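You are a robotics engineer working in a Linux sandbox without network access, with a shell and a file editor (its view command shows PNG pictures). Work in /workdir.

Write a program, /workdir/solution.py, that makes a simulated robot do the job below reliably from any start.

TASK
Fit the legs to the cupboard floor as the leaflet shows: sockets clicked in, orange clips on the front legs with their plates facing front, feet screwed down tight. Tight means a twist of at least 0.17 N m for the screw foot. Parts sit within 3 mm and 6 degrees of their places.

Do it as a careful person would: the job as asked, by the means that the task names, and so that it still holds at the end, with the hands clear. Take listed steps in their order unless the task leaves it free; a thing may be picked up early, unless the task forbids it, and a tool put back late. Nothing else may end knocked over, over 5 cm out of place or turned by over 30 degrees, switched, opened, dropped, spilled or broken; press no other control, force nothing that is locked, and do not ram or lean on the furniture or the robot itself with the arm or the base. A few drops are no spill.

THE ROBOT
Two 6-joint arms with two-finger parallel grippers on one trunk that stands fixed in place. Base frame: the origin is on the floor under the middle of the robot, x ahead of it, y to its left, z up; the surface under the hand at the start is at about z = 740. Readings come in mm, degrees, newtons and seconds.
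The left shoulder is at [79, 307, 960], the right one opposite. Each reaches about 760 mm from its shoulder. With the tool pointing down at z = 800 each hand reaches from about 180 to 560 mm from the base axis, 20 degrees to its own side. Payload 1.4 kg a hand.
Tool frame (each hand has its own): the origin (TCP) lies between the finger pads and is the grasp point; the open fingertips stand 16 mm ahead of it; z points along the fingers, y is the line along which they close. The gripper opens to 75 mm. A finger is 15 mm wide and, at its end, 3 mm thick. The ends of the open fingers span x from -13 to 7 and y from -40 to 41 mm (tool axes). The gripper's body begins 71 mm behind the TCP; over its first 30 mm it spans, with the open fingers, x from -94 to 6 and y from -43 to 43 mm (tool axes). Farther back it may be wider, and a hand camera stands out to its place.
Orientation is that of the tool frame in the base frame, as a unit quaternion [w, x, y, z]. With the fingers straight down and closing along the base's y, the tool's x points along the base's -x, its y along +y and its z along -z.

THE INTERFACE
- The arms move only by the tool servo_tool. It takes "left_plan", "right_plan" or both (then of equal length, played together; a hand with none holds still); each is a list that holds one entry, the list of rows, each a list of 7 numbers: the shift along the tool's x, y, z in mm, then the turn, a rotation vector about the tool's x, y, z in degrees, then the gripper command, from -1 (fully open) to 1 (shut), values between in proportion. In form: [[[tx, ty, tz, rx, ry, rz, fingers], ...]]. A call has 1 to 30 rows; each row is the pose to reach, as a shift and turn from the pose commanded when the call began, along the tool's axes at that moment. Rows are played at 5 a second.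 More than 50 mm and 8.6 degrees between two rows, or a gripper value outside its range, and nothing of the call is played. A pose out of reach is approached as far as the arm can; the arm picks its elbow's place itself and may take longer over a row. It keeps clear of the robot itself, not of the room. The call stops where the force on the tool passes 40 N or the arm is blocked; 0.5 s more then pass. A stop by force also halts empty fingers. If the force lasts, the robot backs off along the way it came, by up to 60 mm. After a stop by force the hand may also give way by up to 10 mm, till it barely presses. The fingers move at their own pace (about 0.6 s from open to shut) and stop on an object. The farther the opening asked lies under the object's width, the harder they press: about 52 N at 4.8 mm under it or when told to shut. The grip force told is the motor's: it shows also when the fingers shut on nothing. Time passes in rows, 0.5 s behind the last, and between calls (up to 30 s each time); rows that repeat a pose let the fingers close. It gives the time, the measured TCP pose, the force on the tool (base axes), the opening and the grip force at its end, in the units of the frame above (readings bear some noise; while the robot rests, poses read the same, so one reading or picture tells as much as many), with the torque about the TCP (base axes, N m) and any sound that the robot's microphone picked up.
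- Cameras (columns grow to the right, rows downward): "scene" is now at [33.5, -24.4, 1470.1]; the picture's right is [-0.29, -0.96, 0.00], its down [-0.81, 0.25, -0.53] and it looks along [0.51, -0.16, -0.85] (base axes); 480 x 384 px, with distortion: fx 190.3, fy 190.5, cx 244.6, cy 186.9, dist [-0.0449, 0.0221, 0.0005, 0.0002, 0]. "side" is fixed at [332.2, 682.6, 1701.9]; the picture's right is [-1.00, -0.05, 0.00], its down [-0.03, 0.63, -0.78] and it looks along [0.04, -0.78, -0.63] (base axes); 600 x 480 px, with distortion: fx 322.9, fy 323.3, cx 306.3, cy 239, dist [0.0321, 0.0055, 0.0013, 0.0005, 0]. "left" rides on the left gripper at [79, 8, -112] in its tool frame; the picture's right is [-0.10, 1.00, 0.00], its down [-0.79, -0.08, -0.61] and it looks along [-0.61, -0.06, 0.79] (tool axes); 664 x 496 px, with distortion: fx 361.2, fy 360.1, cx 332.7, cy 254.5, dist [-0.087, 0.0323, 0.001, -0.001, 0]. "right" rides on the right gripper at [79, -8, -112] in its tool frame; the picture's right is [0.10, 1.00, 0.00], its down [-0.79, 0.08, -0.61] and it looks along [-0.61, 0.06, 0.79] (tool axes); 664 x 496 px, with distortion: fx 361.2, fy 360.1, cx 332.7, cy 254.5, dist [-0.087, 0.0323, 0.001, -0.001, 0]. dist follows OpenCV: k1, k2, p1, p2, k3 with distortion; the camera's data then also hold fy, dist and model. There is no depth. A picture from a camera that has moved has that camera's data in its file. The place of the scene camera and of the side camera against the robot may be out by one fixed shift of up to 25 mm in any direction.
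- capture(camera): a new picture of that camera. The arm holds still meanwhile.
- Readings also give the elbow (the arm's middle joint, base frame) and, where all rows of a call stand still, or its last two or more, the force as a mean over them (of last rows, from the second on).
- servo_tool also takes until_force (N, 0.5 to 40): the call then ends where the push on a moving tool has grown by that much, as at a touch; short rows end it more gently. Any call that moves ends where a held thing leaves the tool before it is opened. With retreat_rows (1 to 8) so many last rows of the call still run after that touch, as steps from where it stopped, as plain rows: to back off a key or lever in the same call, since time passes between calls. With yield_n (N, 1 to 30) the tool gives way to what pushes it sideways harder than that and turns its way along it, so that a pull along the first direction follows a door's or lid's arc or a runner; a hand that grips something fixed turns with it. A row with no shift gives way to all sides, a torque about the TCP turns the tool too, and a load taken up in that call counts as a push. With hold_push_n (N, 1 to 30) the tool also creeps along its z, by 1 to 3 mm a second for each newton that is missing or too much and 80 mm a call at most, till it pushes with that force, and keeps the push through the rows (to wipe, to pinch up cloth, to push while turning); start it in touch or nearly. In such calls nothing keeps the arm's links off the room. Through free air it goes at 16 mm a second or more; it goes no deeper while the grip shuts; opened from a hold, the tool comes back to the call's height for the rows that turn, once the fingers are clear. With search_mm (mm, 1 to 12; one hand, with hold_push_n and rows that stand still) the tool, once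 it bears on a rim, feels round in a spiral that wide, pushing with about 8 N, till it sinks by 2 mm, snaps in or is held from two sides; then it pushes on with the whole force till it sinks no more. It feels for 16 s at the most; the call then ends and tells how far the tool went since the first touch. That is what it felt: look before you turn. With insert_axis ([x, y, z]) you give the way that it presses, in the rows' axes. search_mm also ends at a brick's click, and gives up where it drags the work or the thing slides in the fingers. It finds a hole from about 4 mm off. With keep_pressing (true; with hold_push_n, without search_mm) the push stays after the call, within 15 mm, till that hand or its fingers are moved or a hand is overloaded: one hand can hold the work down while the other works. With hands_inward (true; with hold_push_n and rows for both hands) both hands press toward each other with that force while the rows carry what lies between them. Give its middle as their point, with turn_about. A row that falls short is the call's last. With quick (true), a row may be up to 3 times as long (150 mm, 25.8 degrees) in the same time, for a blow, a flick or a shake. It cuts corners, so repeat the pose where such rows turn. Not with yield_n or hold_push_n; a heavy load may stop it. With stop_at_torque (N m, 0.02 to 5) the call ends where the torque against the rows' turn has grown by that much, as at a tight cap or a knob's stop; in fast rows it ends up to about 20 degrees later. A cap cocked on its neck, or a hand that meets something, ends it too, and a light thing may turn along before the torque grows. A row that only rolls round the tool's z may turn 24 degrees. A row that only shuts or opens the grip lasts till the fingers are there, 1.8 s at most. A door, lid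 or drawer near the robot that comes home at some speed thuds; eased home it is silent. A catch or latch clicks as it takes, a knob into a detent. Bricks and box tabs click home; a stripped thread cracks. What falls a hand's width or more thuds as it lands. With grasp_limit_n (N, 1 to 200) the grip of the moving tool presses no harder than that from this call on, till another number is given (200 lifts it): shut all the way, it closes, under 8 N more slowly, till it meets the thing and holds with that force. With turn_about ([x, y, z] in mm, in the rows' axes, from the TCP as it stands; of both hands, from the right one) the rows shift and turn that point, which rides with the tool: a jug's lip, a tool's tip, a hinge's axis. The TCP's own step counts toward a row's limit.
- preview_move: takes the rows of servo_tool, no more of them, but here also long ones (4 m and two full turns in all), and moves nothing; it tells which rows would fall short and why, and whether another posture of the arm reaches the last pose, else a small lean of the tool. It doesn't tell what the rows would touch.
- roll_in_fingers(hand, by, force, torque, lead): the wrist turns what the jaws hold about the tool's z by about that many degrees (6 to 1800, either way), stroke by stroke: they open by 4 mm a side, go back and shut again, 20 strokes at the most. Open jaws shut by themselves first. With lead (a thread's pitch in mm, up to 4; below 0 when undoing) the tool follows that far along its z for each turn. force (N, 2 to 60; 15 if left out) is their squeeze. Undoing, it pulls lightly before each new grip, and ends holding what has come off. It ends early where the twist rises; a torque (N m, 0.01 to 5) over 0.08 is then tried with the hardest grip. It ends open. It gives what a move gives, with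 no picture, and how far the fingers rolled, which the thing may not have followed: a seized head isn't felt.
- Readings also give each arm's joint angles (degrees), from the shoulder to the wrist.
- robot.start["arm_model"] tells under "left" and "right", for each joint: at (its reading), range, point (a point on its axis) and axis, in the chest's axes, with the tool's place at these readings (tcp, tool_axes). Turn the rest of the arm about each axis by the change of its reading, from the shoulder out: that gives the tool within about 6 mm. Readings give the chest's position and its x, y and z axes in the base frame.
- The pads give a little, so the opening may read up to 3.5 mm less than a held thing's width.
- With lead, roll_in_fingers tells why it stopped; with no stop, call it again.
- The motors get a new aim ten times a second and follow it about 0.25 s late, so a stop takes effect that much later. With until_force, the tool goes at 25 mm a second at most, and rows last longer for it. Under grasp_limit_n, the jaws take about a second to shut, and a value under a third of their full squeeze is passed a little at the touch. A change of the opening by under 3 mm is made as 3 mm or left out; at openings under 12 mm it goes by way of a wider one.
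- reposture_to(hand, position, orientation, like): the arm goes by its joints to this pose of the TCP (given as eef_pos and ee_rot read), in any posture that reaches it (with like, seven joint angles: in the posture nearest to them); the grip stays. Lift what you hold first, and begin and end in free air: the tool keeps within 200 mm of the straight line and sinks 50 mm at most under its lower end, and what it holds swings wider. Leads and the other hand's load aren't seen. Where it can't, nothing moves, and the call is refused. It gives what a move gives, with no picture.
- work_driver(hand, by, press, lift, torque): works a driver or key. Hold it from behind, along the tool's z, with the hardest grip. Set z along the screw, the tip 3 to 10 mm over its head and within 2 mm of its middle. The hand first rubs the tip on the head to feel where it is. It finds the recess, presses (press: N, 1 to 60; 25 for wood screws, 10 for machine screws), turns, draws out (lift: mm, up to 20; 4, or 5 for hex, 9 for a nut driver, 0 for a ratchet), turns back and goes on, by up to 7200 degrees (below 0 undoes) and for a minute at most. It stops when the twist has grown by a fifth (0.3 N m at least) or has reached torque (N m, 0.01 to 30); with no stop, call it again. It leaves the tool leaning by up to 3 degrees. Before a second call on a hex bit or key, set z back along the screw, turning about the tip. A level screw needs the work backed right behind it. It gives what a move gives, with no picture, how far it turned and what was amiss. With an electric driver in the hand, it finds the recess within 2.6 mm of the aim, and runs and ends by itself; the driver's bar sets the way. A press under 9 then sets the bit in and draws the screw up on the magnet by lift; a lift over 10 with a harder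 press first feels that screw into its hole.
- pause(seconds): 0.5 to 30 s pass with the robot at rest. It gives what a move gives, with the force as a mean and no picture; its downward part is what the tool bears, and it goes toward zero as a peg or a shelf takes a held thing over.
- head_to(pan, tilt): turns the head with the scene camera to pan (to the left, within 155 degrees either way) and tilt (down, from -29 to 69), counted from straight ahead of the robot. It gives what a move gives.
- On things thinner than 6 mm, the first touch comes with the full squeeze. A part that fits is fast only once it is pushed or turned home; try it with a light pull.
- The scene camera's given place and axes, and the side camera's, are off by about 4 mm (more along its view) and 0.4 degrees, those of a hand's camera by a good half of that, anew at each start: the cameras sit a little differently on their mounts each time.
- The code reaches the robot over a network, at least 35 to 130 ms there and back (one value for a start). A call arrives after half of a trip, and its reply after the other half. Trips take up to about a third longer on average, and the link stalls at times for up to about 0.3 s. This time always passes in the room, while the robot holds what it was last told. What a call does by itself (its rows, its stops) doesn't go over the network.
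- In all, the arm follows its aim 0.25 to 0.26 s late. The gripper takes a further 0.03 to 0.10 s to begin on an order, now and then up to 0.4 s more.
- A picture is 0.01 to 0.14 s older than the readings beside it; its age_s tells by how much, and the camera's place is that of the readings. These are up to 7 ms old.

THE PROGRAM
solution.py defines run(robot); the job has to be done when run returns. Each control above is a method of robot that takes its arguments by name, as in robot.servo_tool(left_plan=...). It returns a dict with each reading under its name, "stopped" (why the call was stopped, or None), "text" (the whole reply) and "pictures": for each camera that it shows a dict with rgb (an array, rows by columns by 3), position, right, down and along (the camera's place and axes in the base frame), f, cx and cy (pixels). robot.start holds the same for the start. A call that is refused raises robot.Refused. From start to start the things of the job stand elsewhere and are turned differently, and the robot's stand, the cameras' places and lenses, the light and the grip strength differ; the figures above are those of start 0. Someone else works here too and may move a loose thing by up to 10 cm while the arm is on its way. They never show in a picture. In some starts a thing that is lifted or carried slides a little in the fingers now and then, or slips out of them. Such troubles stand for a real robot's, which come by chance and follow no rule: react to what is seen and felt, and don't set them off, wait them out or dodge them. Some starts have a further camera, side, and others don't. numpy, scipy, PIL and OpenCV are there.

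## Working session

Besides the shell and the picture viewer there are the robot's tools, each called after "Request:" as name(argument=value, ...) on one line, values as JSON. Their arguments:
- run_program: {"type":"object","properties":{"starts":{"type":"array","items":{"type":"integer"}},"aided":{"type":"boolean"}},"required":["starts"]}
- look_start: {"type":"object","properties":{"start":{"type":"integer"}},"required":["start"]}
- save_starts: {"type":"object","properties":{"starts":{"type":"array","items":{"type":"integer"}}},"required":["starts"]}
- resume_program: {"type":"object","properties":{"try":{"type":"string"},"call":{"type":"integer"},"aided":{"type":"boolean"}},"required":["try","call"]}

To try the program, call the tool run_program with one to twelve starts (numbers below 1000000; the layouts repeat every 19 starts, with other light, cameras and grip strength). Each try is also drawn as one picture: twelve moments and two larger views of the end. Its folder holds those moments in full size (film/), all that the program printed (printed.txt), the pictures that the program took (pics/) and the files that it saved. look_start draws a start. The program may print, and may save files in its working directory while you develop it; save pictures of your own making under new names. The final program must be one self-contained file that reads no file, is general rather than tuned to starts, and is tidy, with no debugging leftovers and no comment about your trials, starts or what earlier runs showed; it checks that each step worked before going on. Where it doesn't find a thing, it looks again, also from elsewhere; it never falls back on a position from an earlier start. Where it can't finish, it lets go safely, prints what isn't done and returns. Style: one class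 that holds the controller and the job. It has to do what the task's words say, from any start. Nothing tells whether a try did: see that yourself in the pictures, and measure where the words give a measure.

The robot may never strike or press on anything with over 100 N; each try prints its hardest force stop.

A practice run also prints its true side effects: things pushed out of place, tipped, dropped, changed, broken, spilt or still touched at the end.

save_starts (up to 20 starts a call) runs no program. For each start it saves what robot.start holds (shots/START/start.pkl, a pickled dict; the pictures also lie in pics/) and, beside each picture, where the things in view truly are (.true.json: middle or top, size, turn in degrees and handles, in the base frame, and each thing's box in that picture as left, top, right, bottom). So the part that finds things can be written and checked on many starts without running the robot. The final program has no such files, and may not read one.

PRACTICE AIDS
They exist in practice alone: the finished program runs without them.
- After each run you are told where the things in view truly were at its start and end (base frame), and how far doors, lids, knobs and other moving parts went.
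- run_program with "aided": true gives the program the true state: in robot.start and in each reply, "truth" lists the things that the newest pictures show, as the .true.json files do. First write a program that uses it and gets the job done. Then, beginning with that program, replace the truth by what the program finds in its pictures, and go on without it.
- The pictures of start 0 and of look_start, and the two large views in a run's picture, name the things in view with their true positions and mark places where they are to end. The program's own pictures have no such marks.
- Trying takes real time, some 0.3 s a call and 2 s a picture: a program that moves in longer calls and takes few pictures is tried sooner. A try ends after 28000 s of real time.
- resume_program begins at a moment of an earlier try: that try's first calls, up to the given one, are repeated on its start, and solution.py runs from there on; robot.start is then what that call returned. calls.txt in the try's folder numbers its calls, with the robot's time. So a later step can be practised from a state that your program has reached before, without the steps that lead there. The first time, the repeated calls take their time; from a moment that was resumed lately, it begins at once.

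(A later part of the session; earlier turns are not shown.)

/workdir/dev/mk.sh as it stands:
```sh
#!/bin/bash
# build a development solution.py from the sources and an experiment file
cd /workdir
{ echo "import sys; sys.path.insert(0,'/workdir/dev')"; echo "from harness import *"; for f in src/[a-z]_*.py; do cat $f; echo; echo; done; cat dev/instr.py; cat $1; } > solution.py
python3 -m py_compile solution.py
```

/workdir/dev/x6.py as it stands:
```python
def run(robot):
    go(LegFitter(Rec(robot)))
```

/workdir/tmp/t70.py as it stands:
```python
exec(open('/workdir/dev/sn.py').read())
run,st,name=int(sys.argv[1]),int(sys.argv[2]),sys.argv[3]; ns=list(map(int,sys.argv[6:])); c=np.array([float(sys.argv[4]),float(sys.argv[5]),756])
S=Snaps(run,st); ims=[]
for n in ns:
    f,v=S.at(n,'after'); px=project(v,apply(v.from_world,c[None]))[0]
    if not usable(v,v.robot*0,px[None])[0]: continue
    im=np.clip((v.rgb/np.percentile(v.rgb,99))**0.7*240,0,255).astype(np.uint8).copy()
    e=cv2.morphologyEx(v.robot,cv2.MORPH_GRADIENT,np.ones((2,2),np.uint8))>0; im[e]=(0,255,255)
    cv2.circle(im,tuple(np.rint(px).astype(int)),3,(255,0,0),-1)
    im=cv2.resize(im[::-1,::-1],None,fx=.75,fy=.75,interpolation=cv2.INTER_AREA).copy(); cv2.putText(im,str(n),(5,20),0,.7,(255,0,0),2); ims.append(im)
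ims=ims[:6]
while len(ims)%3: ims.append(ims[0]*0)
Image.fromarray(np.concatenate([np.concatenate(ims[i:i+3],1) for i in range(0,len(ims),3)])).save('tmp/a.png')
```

Request:
run_program(starts=[25,26,31,34,36], aided=true)

```text
start 25: the program ran to its end; ended at 1355 s after 844 calls; force stops 0; side effects: none; picture: runs/023_start25/film.png
truly, at the start (base frame, mm): cupboard floor middle [406.0, 30.0, 749.0], turned -85.0 degrees; cabinet leg middle [310.0, -208.0, 786.0], turned -87.0 degrees; cabinet leg middle [395.0, -179.0, 786.0], turned -87.0 degrees; cabinet leg middle [601.0, -97.0, 786.0], turned -49.0 degrees; cabinet leg middle [602.0, -163.0, 786.0], turned -41.0 degrees; plinth clip middle [381.0, -245.0, 748.0], turned -74.0 degrees; plinth clip middle [481.0, -261.0, 748.0], turned -122.0 degrees; leg socket middle [303.0, 255.0, 757.0], turned -109.0 degrees; screw foot middle [295.0, 359.0, 756.0], turned 161.0 degrees; leg socket middle [390.0, 254.0, 757.0], turned 139.0 degrees; screw foot middle [380.0, 332.0, 756.0], turned -93.0 degrees; leg socket middle [471.0, 291.0, 757.0], turned -96.0 degrees; screw foot middle [526.0, 420.0, 756.0], turned 19.0 degrees; leg socket middle [575.0, 281.0, 757.0], turned -104.0 degrees; screw foot middle [687.0, 404.0, 756.0], turned 127.0 degrees; star knob middle [386.0, 540.0, 832.0], turned -90.0 degrees
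truly, at the end (base frame, mm): cupboard floor middle [407.0, 30.0, 749.0], turned -85.0 degrees; cabinet leg middle [481.0, 142.0, 809.0], turned -86.0 degrees; cabinet leg middle [341.0, -81.0, 809.0], turned -86.0 degrees; cabinet leg middle [322.0, 128.0, 809.0], turned 4.0 degrees; cabinet leg middle [500.0, -67.0, 809.0], turned -85.0 degrees; plinth clip middle [314.0, 127.0, 807.0], turned -83.0 degrees; plinth clip middle [334.0, -82.0, 807.0], turned -83.0 degrees; leg socket middle [322.0, 128.0, 766.0], turned -85.0 degrees; screw foot middle [322.0, 128.0, 848.0], turned 29.0 degrees; leg socket middle [500.0, -67.0, 765.0], turned 95.0 degrees; screw foot middle [481.0, 142.0, 848.0], turned -107.0 degrees; leg socket middle [481.0, 142.0, 765.0], turned -85.0 degrees; screw foot middle [341.0, -81.0, 848.0], turned -54.0 degrees; leg socket middle [341.0, -81.0, 766.0], turned -175.0 degrees; screw foot middle [500.0, -67.0, 848.0], turned 45.0 degrees; star knob middle [386.0, 540.0, 832.0], turned -90.0 degrees
Trying again: a socket slipped out of the fingers.
Trying again: a leg slipped out of the fingers.
Trying again: a clip slipped out of the fingers.
Trying again: a foot slipped out of the fingers.
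All legs are fitted.

start 26: the program ran to its end; ended at 543 s after 335 calls; force stops 0; side effects: none; picture: runs/023_start26/film.png
truly, at the start (base frame, mm): cupboard floor middle [327.0, 40.0, 749.0], turned -87.0 degrees; cabinet leg middle [217.0, -215.0, 786.0], turned -82.0 degrees; cabinet leg middle [318.0, -158.0, 786.0], turned -110.0 degrees; cabinet leg middle [380.0, -154.0, 786.0], turned -69.0 degrees; cabinet leg middle [460.0, -200.0, 786.0], turned -58.0 degrees; plinth clip middle [302.0, -254.0, 748.0], turned -90.0 degrees; plinth clip middle [373.0, -258.0, 748.0], turned -109.0 degrees; screw foot middle [463.0, 431.0, 756.0], turned 132.0 degrees; leg socket middle [305.0, 254.0, 757.0], turned -76.0 degrees; screw foot middle [249.0, 349.0, 756.0], turned -175.0 degrees; leg socket middle [392.0, 279.0, 757.0], turned -95.0 degrees; screw foot middle [366.0, 379.0, 756.0], turned -53.0 degrees; leg socket middle [470.0, 264.0, 757.0], turned -108.0 degrees; screw foot middle [630.0, 310.0, 756.0], turned -39.0 degrees; star knob middle [286.0, 540.0, 832.0], turned -90.0 degrees; bridge bar middle [311.0, 540.0, 816.0], turned -90.0 degrees
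truly, at the end (base frame, mm): cupboard floor middle [328.0, 40.0, 749.0], turned -87.0 degrees; cabinet leg middle [408.0, 148.0, 809.0], turned -87.0 degrees; cabinet leg middle [248.0, 141.0, 809.0], turned 3.0 degrees; cabinet leg middle [417.0, -61.0, 809.0], turned 3.0 degrees; plinth clip middle [302.0, -254.0, 748.0], turned -90.0 degrees; plinth clip middle [373.0, -258.0, 748.0], turned -109.0 degrees; leg socket middle [248.0, 141.0, 765.0], turned -177.0 degrees; screw foot middle [463.0, 431.0, 756.0], turned 132.0 degrees; leg socket middle [407.0, 148.0, 766.0], turned 3.0 degrees; screw foot middle [249.0, 349.0, 756.0], turned -175.0 degrees; leg socket middle [257.0, -69.0, 765.0], turned -177.0 degrees; screw foot middle [366.0, 379.0, 756.0], turned -53.0 degrees; leg socket middle [417.0, -61.0, 766.0], turned -177.0 degrees; screw foot middle [630.0, 310.0, 756.0], turned -39.0 degrees; star knob middle [286.0, 540.0, 832.0], turned -90.0 degrees; bridge bar middle [311.0, 540.0, 816.0], turned -90.0 degrees
Trying again: a socket slipped out of the fingers.
Trying again: a leg slipped out of the fingers.
Trying again: no hand can stand a fallen leg up.
Trying again: no hand can stand a fallen leg up.
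Trying again: no hand can stand a fallen leg up.
Trying again: no hand can stand a fallen leg up.
Trying again: no hand can stand a fallen leg up.
Trying again: no hand can stand a fallen leg up.
Trying again: no hand can stand a fallen leg up.
Trying again: no hand can stand a fallen leg up.
Trying again: no hand can stand a fallen leg up.
Not done: 1 x leg, 2 x clip, 4 x foot

start 31: the program ran to its end; ended at 1410 s after 896 calls; force stops 0; side effects: none; picture: runs/023_start31/film.png
truly, at the start (base frame, mm): cupboard floor middle [445.0, -69.0, 749.0], turned -90.0 degrees; cabinet leg middle [237.0, -252.0, 786.0], turned -89.0 degrees; cabinet leg middle [378.0, -274.0, 786.0], turned -94.0 degrees; cabinet leg middle [439.0, -266.0, 786.0], turned -91.0 degrees; cabinet leg middle [530.0, -264.0, 786.0], turned -69.0 degrees; plinth clip middle [277.0, -327.0, 748.0], turned -31.0 degrees; plinth clip middle [532.0, -347.0, 748.0], turned -142.0 degrees; leg socket middle [263.0, 10.0, 757.0], turned -110.0 degrees; screw foot middle [321.0, 235.0, 756.0], turned 143.0 degrees; leg socket middle [246.0, 95.0, 757.0], turned -91.0 degrees; screw foot middle [422.0, 270.0, 756.0], turned -13.0 degrees; leg socket middle [422.0, 177.0, 757.0], turned 172.0 degrees; screw foot middle [641.0, 234.0, 756.0], turned -27.0 degrees; leg socket middle [534.0, 135.0, 757.0], turned -95.0 degrees; screw foot middle [552.0, 208.0, 756.0], turned 99.0 degrees; star knob middle [336.0, 440.0, 832.0], turned -90.0 degrees
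truly, at the end (base frame, mm): cupboard floor middle [445.0, -70.0, 749.0], turned -90.0 degrees; cabinet leg middle [370.0, -175.0, 809.0], turned -1.0 degrees; cabinet leg middle [369.0, 35.0, 809.0], turned -91.0 degrees; cabinet leg middle [530.0, -174.0, 809.0], turned -90.0 degrees; cabinet leg middle [530.0, 36.0, 809.0], turned -91.0 degrees; plinth clip middle [362.0, 35.0, 807.0], turned -89.0 degrees; plinth clip middle [363.0, -175.0, 807.0], turned 88.0 degrees; leg socket middle [530.0, -174.0, 765.0], turned -180.0 degrees; screw foot middle [530.0, -174.0, 848.0], turned 93.0 degrees; leg socket middle [370.0, -175.0, 765.0], turned -90.0 degrees; screw foot middle [369.0, 35.0, 848.0], turned -38.0 degrees; leg socket middle [369.0, 35.0, 765.0], turned -180.0 degrees; screw foot middle [370.0, -175.0, 848.0], turned -80.0 degrees; leg socket middle [529.0, 36.0, 765.0], turned -90.0 degrees; screw foot middle [530.0, 36.0, 848.0], turned 126.0 degrees; star knob middle [336.0, 440.0, 832.0], turned -90.0 degrees
Trying again: a socket slipped out of the fingers.
Trying again: a socket is not where it was.
Trying again: a leg slipped out of the fingers.
Trying again: a clip slipped out of the fingers.
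Trying again: a foot slipped out of the fingers.
All legs are fitted.

start 34: the program ran to its end; ended at 501 s after 249 calls; force stops 0; side effects: none; picture: runs/023_start34/film.png
truly, at the start (base frame, mm): cupboard floor middle [420.0, -8.0, 749.0], turned -89.0 degrees; cabinet leg middle [293.0, -226.0, 786.0], turned -106.0 degrees; cabinet leg middle [356.0, -213.0, 786.0], turned -117.0 degrees; cabinet leg middle [448.0, -223.0, 786.0], turned -72.0 degrees; cabinet leg middle [508.0, -196.0, 786.0], turned -94.0 degrees; plinth clip middle [346.0, -317.0, 748.0], turned -63.0 degrees; plinth clip middle [515.0, -291.0, 748.0], turned -119.0 degrees; leg socket middle [257.0, 215.0, 757.0], turned -69.0 degrees; screw foot middle [265.0, 321.0, 756.0], turned -16.0 degrees; leg socket middle [349.0, 208.0, 757.0], turned -97.0 degrees; screw foot middle [348.0, 294.0, 756.0], turned 147.0 degrees; leg socket middle [440.0, 223.0, 757.0], turned 114.0 degrees; screw foot middle [498.0, 309.0, 756.0], turned -77.0 degrees; leg socket middle [607.0, 189.0, 757.0], turned -47.0 degrees; screw foot middle [635.0, 307.0, 756.0], turned 165.0 degrees; star knob middle [336.0, 490.0, 832.0], turned -90.0 degrees
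truly, at the end (base frame, mm): cupboard floor middle [420.0, -8.0, 749.0], turned -89.0 degrees; cabinet leg middle [293.0, -226.0, 786.0], turned -106.0 degrees; cabinet leg middle [356.0, -213.0, 786.0], turned -117.0 degrees; cabinet leg middle [448.0, -223.0, 786.0], turned -72.0 degrees; cabinet leg middle [508.0, -196.0, 786.0], turned -94.0 degrees; plinth clip middle [346.0, -317.0, 748.0], turned -63.0 degrees; plinth clip middle [515.0, -291.0, 748.0], turned -119.0 degrees; leg socket middle [202.0, 330.0, 764.0], turned 30.0 degrees; screw foot middle [266.0, 323.0, 756.0], turned -18.0 degrees; leg socket middle [507.0, -111.0, 766.0], turned -179.0 degrees; screw foot middle [348.0, 294.0, 756.0], turned 147.0 degrees; leg socket middle [502.0, 99.0, 766.0], turned 91.0 degrees; screw foot middle [498.0, 309.0, 756.0], turned -77.0 degrees; leg socket middle [347.0, -115.0, 766.0], turned -89.0 degrees; screw foot middle [635.0, 307.0, 756.0], turned 165.0 degrees; star knob middle [336.0, 490.0, 832.0], turned -90.0 degrees
Trying again: a socket slipped out of the fingers.
Trying again: no hand can stand a fallen socket up.
Trying again: no hand can stand a fallen socket up.
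Trying again: no hand can stand a fallen socket up.
Trying again: no hand can stand a fallen socket up.
Trying again: no hand can stand a fallen socket up.
Trying again: no hand can stand a fallen socket up.
Trying again: no hand can stand a fallen socket up.
Trying again: no hand can stand a fallen socket up.
Trying again: no hand can stand a fallen socket up.
Not done: 1 x socket, 4 x leg, 2 x clip, 4 x foot

start 36: the program ran to its end; ended at 1222 s after 787 calls; force stops 0; side effects: none; picture: runs/023_start36/film.png
truly, at the start (base frame, mm): cupboard floor middle [319.0, -8.0, 749.0], turned -85.0 degrees; cabinet leg middle [233.0, -224.0, 786.0], turned -92.0 degrees; cabinet leg middle [297.0, -211.0, 786.0], turned -76.0 degrees; cabinet leg middle [406.0, -207.0, 786.0], turned -77.0 degrees; cabinet leg middle [502.0, -150.0, 786.0], turned -69.0 degrees; plinth clip middle [273.0, -319.0, 748.0], turned -67.0 degrees; plinth clip middle [388.0, -302.0, 748.0], turned -147.0 degrees; leg socket middle [215.0, 198.0, 757.0], turned -96.0 degrees; screw foot middle [244.0, 289.0, 756.0], turned 130.0 degrees; leg socket middle [313.0, 203.0, 757.0], turned -89.0 degrees; screw foot middle [379.0, 306.0, 756.0], turned 178.0 degrees; leg socket middle [386.0, 202.0, 757.0], turned -89.0 degrees; screw foot middle [584.0, 209.0, 756.0], turned -117.0 degrees; leg socket middle [468.0, 213.0, 757.0], turned -22.0 degrees; screw foot middle [593.0, 350.0, 756.0], turned -127.0 degrees; cupboard legs leaflet middle [677.0, -86.0, 873.0], turned -101.0 degrees
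truly, at the end (base frame, mm): cupboard floor middle [319.0, -9.0, 749.0], turned -85.0 degrees; cabinet leg middle [252.0, -119.0, 809.0], turned 4.0 degrees; cabinet leg middle [235.0, 90.0, 809.0], turned -86.0 degrees; cabinet leg middle [412.0, -107.0, 809.0], turned -87.0 degrees; cabinet leg middle [395.0, 103.0, 809.0], turned -176.0 degrees; plinth clip middle [245.0, -120.0, 807.0], turned -84.0 degrees; plinth clip middle [227.0, 89.0, 807.0], turned -85.0 degrees; leg socket middle [235.0, 90.0, 765.0], turned -85.0 degrees; screw foot middle [235.0, 90.0, 848.0], turned 142.0 degrees; leg socket middle [395.0, 103.0, 765.0], turned -85.0 degrees; screw foot middle [395.0, 103.0, 848.0], turned 146.0 degrees; leg socket middle [252.0, -119.0, 766.0], turned -85.0 degrees; screw foot middle [412.0, -107.0, 848.0], turned 147.0 degrees; leg socket middle [411.0, -107.0, 765.0], turned -85.0 degrees; screw foot middle [252.0, -119.0, 848.0], turned 92.0 degrees; star knob middle [286.0, 490.0, 832.0], turned -90.0 degrees
Trying again: a socket slipped out of the fingers.
Trying again: a leg slipped out of the fingers.
Trying again: a clip slipped out of the fingers.
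Trying again: a foot slipped out of the fingers.
All legs are fitted.
```

```bash
cd /workdir && for s in 26 34; do echo == $s; grep -E "DROPPED|FOUND|SETBACK|RIGHTING|SETDOWN" runs/023_start$s/log.txt | cut -c1-200 | sed -n 5,17p; done; for s in 25 31 36; do echo == $s; grep -E "DROPPED|RIGHTING|SEARCHED" runs/023_start$s/log.txt | cut -c1-120; done; python3 tmp/t70.py 23 34 socket 202 330 $(seq 40 55); cp tmp/a.png tmp/b.png
```

```text
== 26
DROPPED socket [232.1, 257.5, 914.7] # 123
SETBACK a socket slipped out of the fingers # 123 p 39 171.6
FOUND socket [([237.0, 259.0], 63, 0)] 5.5s []
DROPPED leg [265.2, -141.5, 932.3] # 232
SETBACK a leg slipped out of the fingers # 232 p 67 330.9
FOUND leg [([207.0, -209.0], 8, 95.5)] 2.5s [([214.0, -255.0, 756.0], 96)]
FOUND leg [([207.0, -209.0], 8, 95.5)] 3.8s [([214.0, -255.0, 756.0], 96)]
SETBACK no hand can stand a fallen leg up # 245 p 71 351.3
FOUND leg [([206.0, -210.0], 10, 95.5)] 3.1s [([214.0, -255.0, 756.0], 96)]
FOUND leg [([206.0, -210.0], 10, 95.5)] 3.9s [([214.0, -255.0, 756.0], 96)]
SETBACK no hand can stand a fallen leg up # 256 p 75 373.1
FOUND leg [([206.0, -210.0], 10, 95.5)] 3.0s [([214.0, -255.0, 756.0], 96)]
FOUND leg [([206.0, -210.0], 10, 95.5)] 3.8s [([214.0, -255.0, 756.0], 96)]
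== 34
DROPPED socket [280.4, 200.4, 891.8] # 124
SETBACK a socket slipped out of the fingers # 124 p 39 188.8
FOUND socket [([196.0, 342.0], 30, 108)] 4.3s [([202.0, 330.0, 764.0], 109)]
FOUND socket [([196.0, 342.0], 30, 108)] 4.5s [([202.0, 330.0, 764.0], 109)]
SETBACK no hand can stand a fallen socket up # 136 p 43 208.3
FOUND socket [([194.0, 341.0], 29, 108)] 7.8s [([202.0, 330.0, 764.0], 109)]
FOUND socket [([194.0, 341.0], 29, 108)] 8.5s [([202.0, 330.0, 764.0], 109)]
SETBACK no hand can stand a fallen socket up # 153 p 47 249.7
FOUND socket [([195.0, 341.0], 30, 108)] 5.3s [([202.0, 330.0, 764.0], 109)]
FOUND socket [([195.0, 341.0], 30, 108)] 7.8s [([202.0, 330.0, 764.0], 109)]
SETBACK no hand can stand a fallen socket up # 165 p 51 277.8
FOUND socket [([194.0, 342.0], 29, 108)] 7.9s [([202.0, 330.0, 764.0], 109)]
FOUND socket [([194.0, 341.0], 29, 108)] 7.5s [([202.0, 330.0, 764.0], 109)]
== 25
DROPPED socket [411.4, 97.6, 895.4] # 88
SEARCHED socket missing 0 8.1s
DROPPED leg [359.3, 88.3, 916.2] # 247
SEARCHED leg missing 0 4.9s
DROPPED clip [456.8, -40.7, 934.3] # 302
SEARCHED clip missing 0 2.7s
DROPPED foot [475.6, 169.0, 912.2] # 475
SEARCHED foot missing 0 9.8s
== 31
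DROPPED socket [369.0, 24.8, 846.6] # 65
SEARCHED socket missing 0 9.2s
SEARCHED socket missing 0 6.1s
DROPPED leg [530.5, -225.5, 962.9] # 294
SEARCHED leg missing 0 3.5s
DROPPED clip [504.0, -147.3, 918.5] # 360
SEARCHED clip missing 0 4.0s
DROPPED foot [553.6, 203.4, 876.1] # 646
SEARCHED foot missing 0 2.7s
== 36
DROPPED socket [383.7, 200.4, 874.6] # 103
SEARCHED socket missing 0 7.2s
DROPPED leg [407.9, 2.9, 942.6] # 211
SEARCHED leg missing 0 10.1s
RIGHTING leg 95.5 left -149.8449497828813 -25.0 [330.4  48.3 758. ] cost 11.5 0.7s
SEARCHED leg missing 0 3.9s
DROPPED clip [278.9, -183.8, 920.8] # 326
SEARCHED clip missing 0 6.4s
DROPPED foot [386.2, -57.1, 916.7] # 464
SEARCHED foot missing 0 2.9s
```

View /workdir/tmp/b.png

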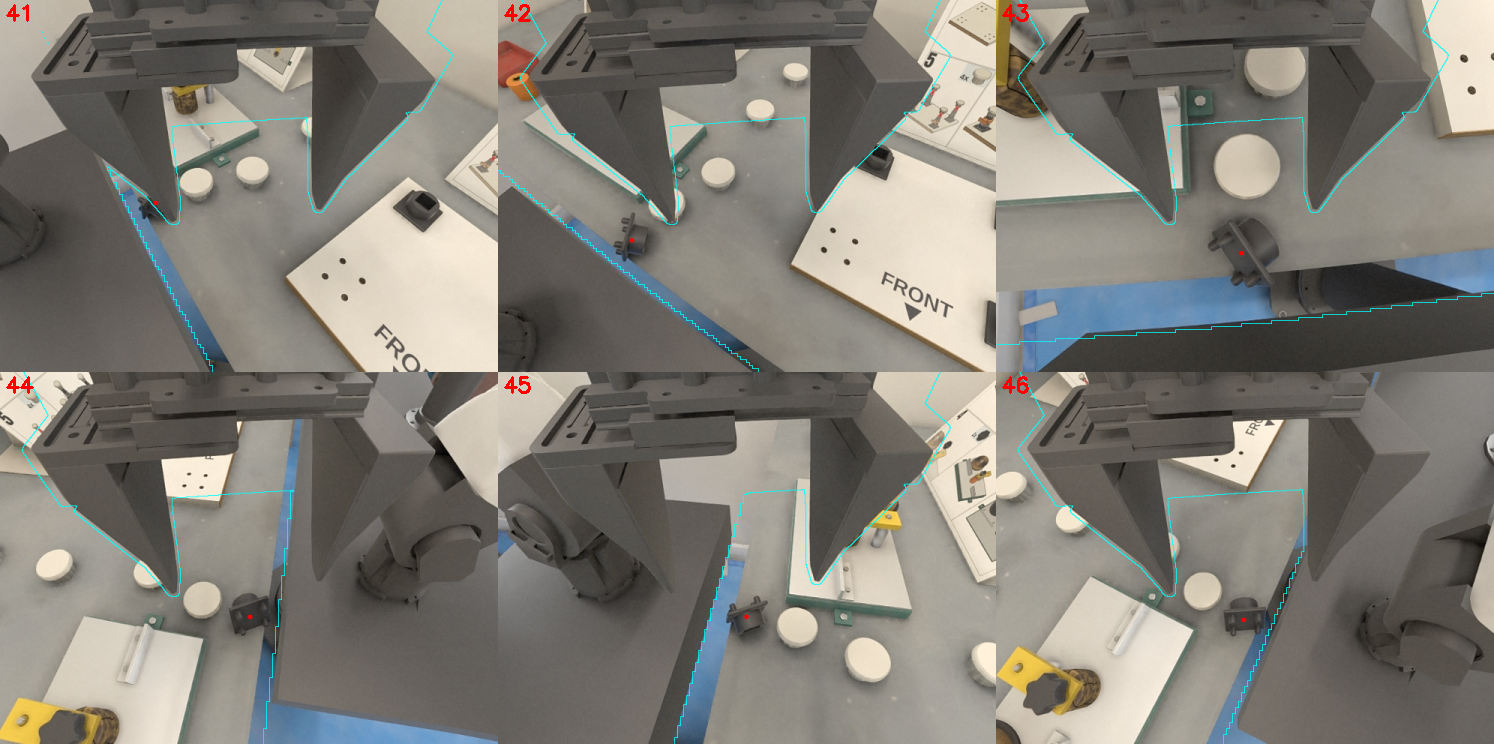

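```bash
cd /workdir && ls runs/023_start25 | grep -v '^ck' && cat dev/harness.py | head -60 && dev/mk.sh dev/x6.py
```

```text
calls.pkl
calls.txt
film
film.png
log.txt
ov
pics
printed.txt
snaps.pkl
solution.py
# development wrapper: logs calls, records replies, replays them offline
import os,sys,pickle,glob,time,traceback
import numpy as np
from PIL import Image
np.set_printoptions(precision=1,suppress=True,linewidth=200)
LOG=[None]
def log(*a):
    if LOG[0] is None: LOG[0]=open('log.txt','a',buffering=1)
    print(*a,file=LOG[0])
def strip(o):
    o=dict(o); o['pictures']={k:{a:b for a,b in p.items() if a!='rgb'} for k,p in o.get('pictures',{}).items()}; return o
STD=('clock','left_','right_','chest','head','right joints','left joints')
class Rec:
    def __init__(s,r):
        s.r=r; s.base=0; s.start=r.start; s.Refused=r.Refused; s.n=0; s.truth=r.start.get('truth'); s.f=open('calls.pkl','wb'); s.pics=0
        pickle.dump(('start',{},dict(r.start)),s.f)
    def __getattr__(s,name):
        def call(**k):
            try: o=getattr(s.r,name)(**k)
            except s.Refused as e:
                log('REFUSED',name,e); pickle.dump((name,k,str(e)),s.f); s.f.flush(); raise
            s.n+=1; s.truth=o.get('truth',s.truth); pickle.dump((name,k,strip(o)),s.f); s.f.flush(); note(s,name,k,o); return o
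        return call
def note(s,name,k,o):
    if name=='capture': s.pics+=1; return
    extra=[l for l in o['text'].split('\n') if not l.startswith(STD) and not l.startswith('truth')]
    opts={a:(np.round(b,2).tolist() if isinstance(b,(list,float)) else b) for a,b in k.items() if not a.endswith('plan')}
    if extra or opts or o['stopped']:
        h='left' if 'left_plan' in k or k.get('hand')=='left' else 'right'
        log(f'  #{s.n} t={o.get("clock")}',name[:5],h[0],opts,'F',o.get(h+'_contact_force'),'Tz',o.get(h+'_ft_torque',[0]*3)[2],'w',o.get(h+'_gripper_width'),o.get(h+'_grasp_force'),'|',' '.join(extra)[:300])
class Replay:
    class Refused(Exception): pass
    class End(BaseException): pass
    def __init__(s,d,upto=10**9):
        s.f=open(d+'/calls.pkl','rb'); s.start=pickle.load(s.f)[2]; s.n=0; s.truth=s.start.get('truth'); s.upto=upto
        s.files=sorted((p for p in glob.glob(d+'/pics/*.png') if int(os.path.basename(p).split('_')[0])>0),key=lambda p:int(os.path.basename(p).split('_')[0])); s.pics=0
    def __getattr__(s,name):
        def call(**k):
            while True:
                try: n,k0,o=pickle.load(s.f)
                except EOFError: raise s.End()
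                if not isinstance(o,str): s.n+=1
                if s.n>s.upto: raise s.End()
                if n==name: break
                print('replay diverged at',s.n,n,name); raise s.End()
            if isinstance(o,str): raise s.Refused(o)
            for c in o['pictures']: o['pictures'][c]['rgb']=np.array(Image.open(s.files[s.pics]).convert('RGB'))
            s.truth=o.get('truth',s.truth); note(s,name,k,o); return o
        return call
def source():
    return '\n\n'.join(open(f).read() for f in sorted(glob.glob('/workdir/src/[a-z]_*.py')))
def rundir(run,st='*'): return glob.glob(f'/workdir/runs/{int(run):03d}_start{st}')[0]
```

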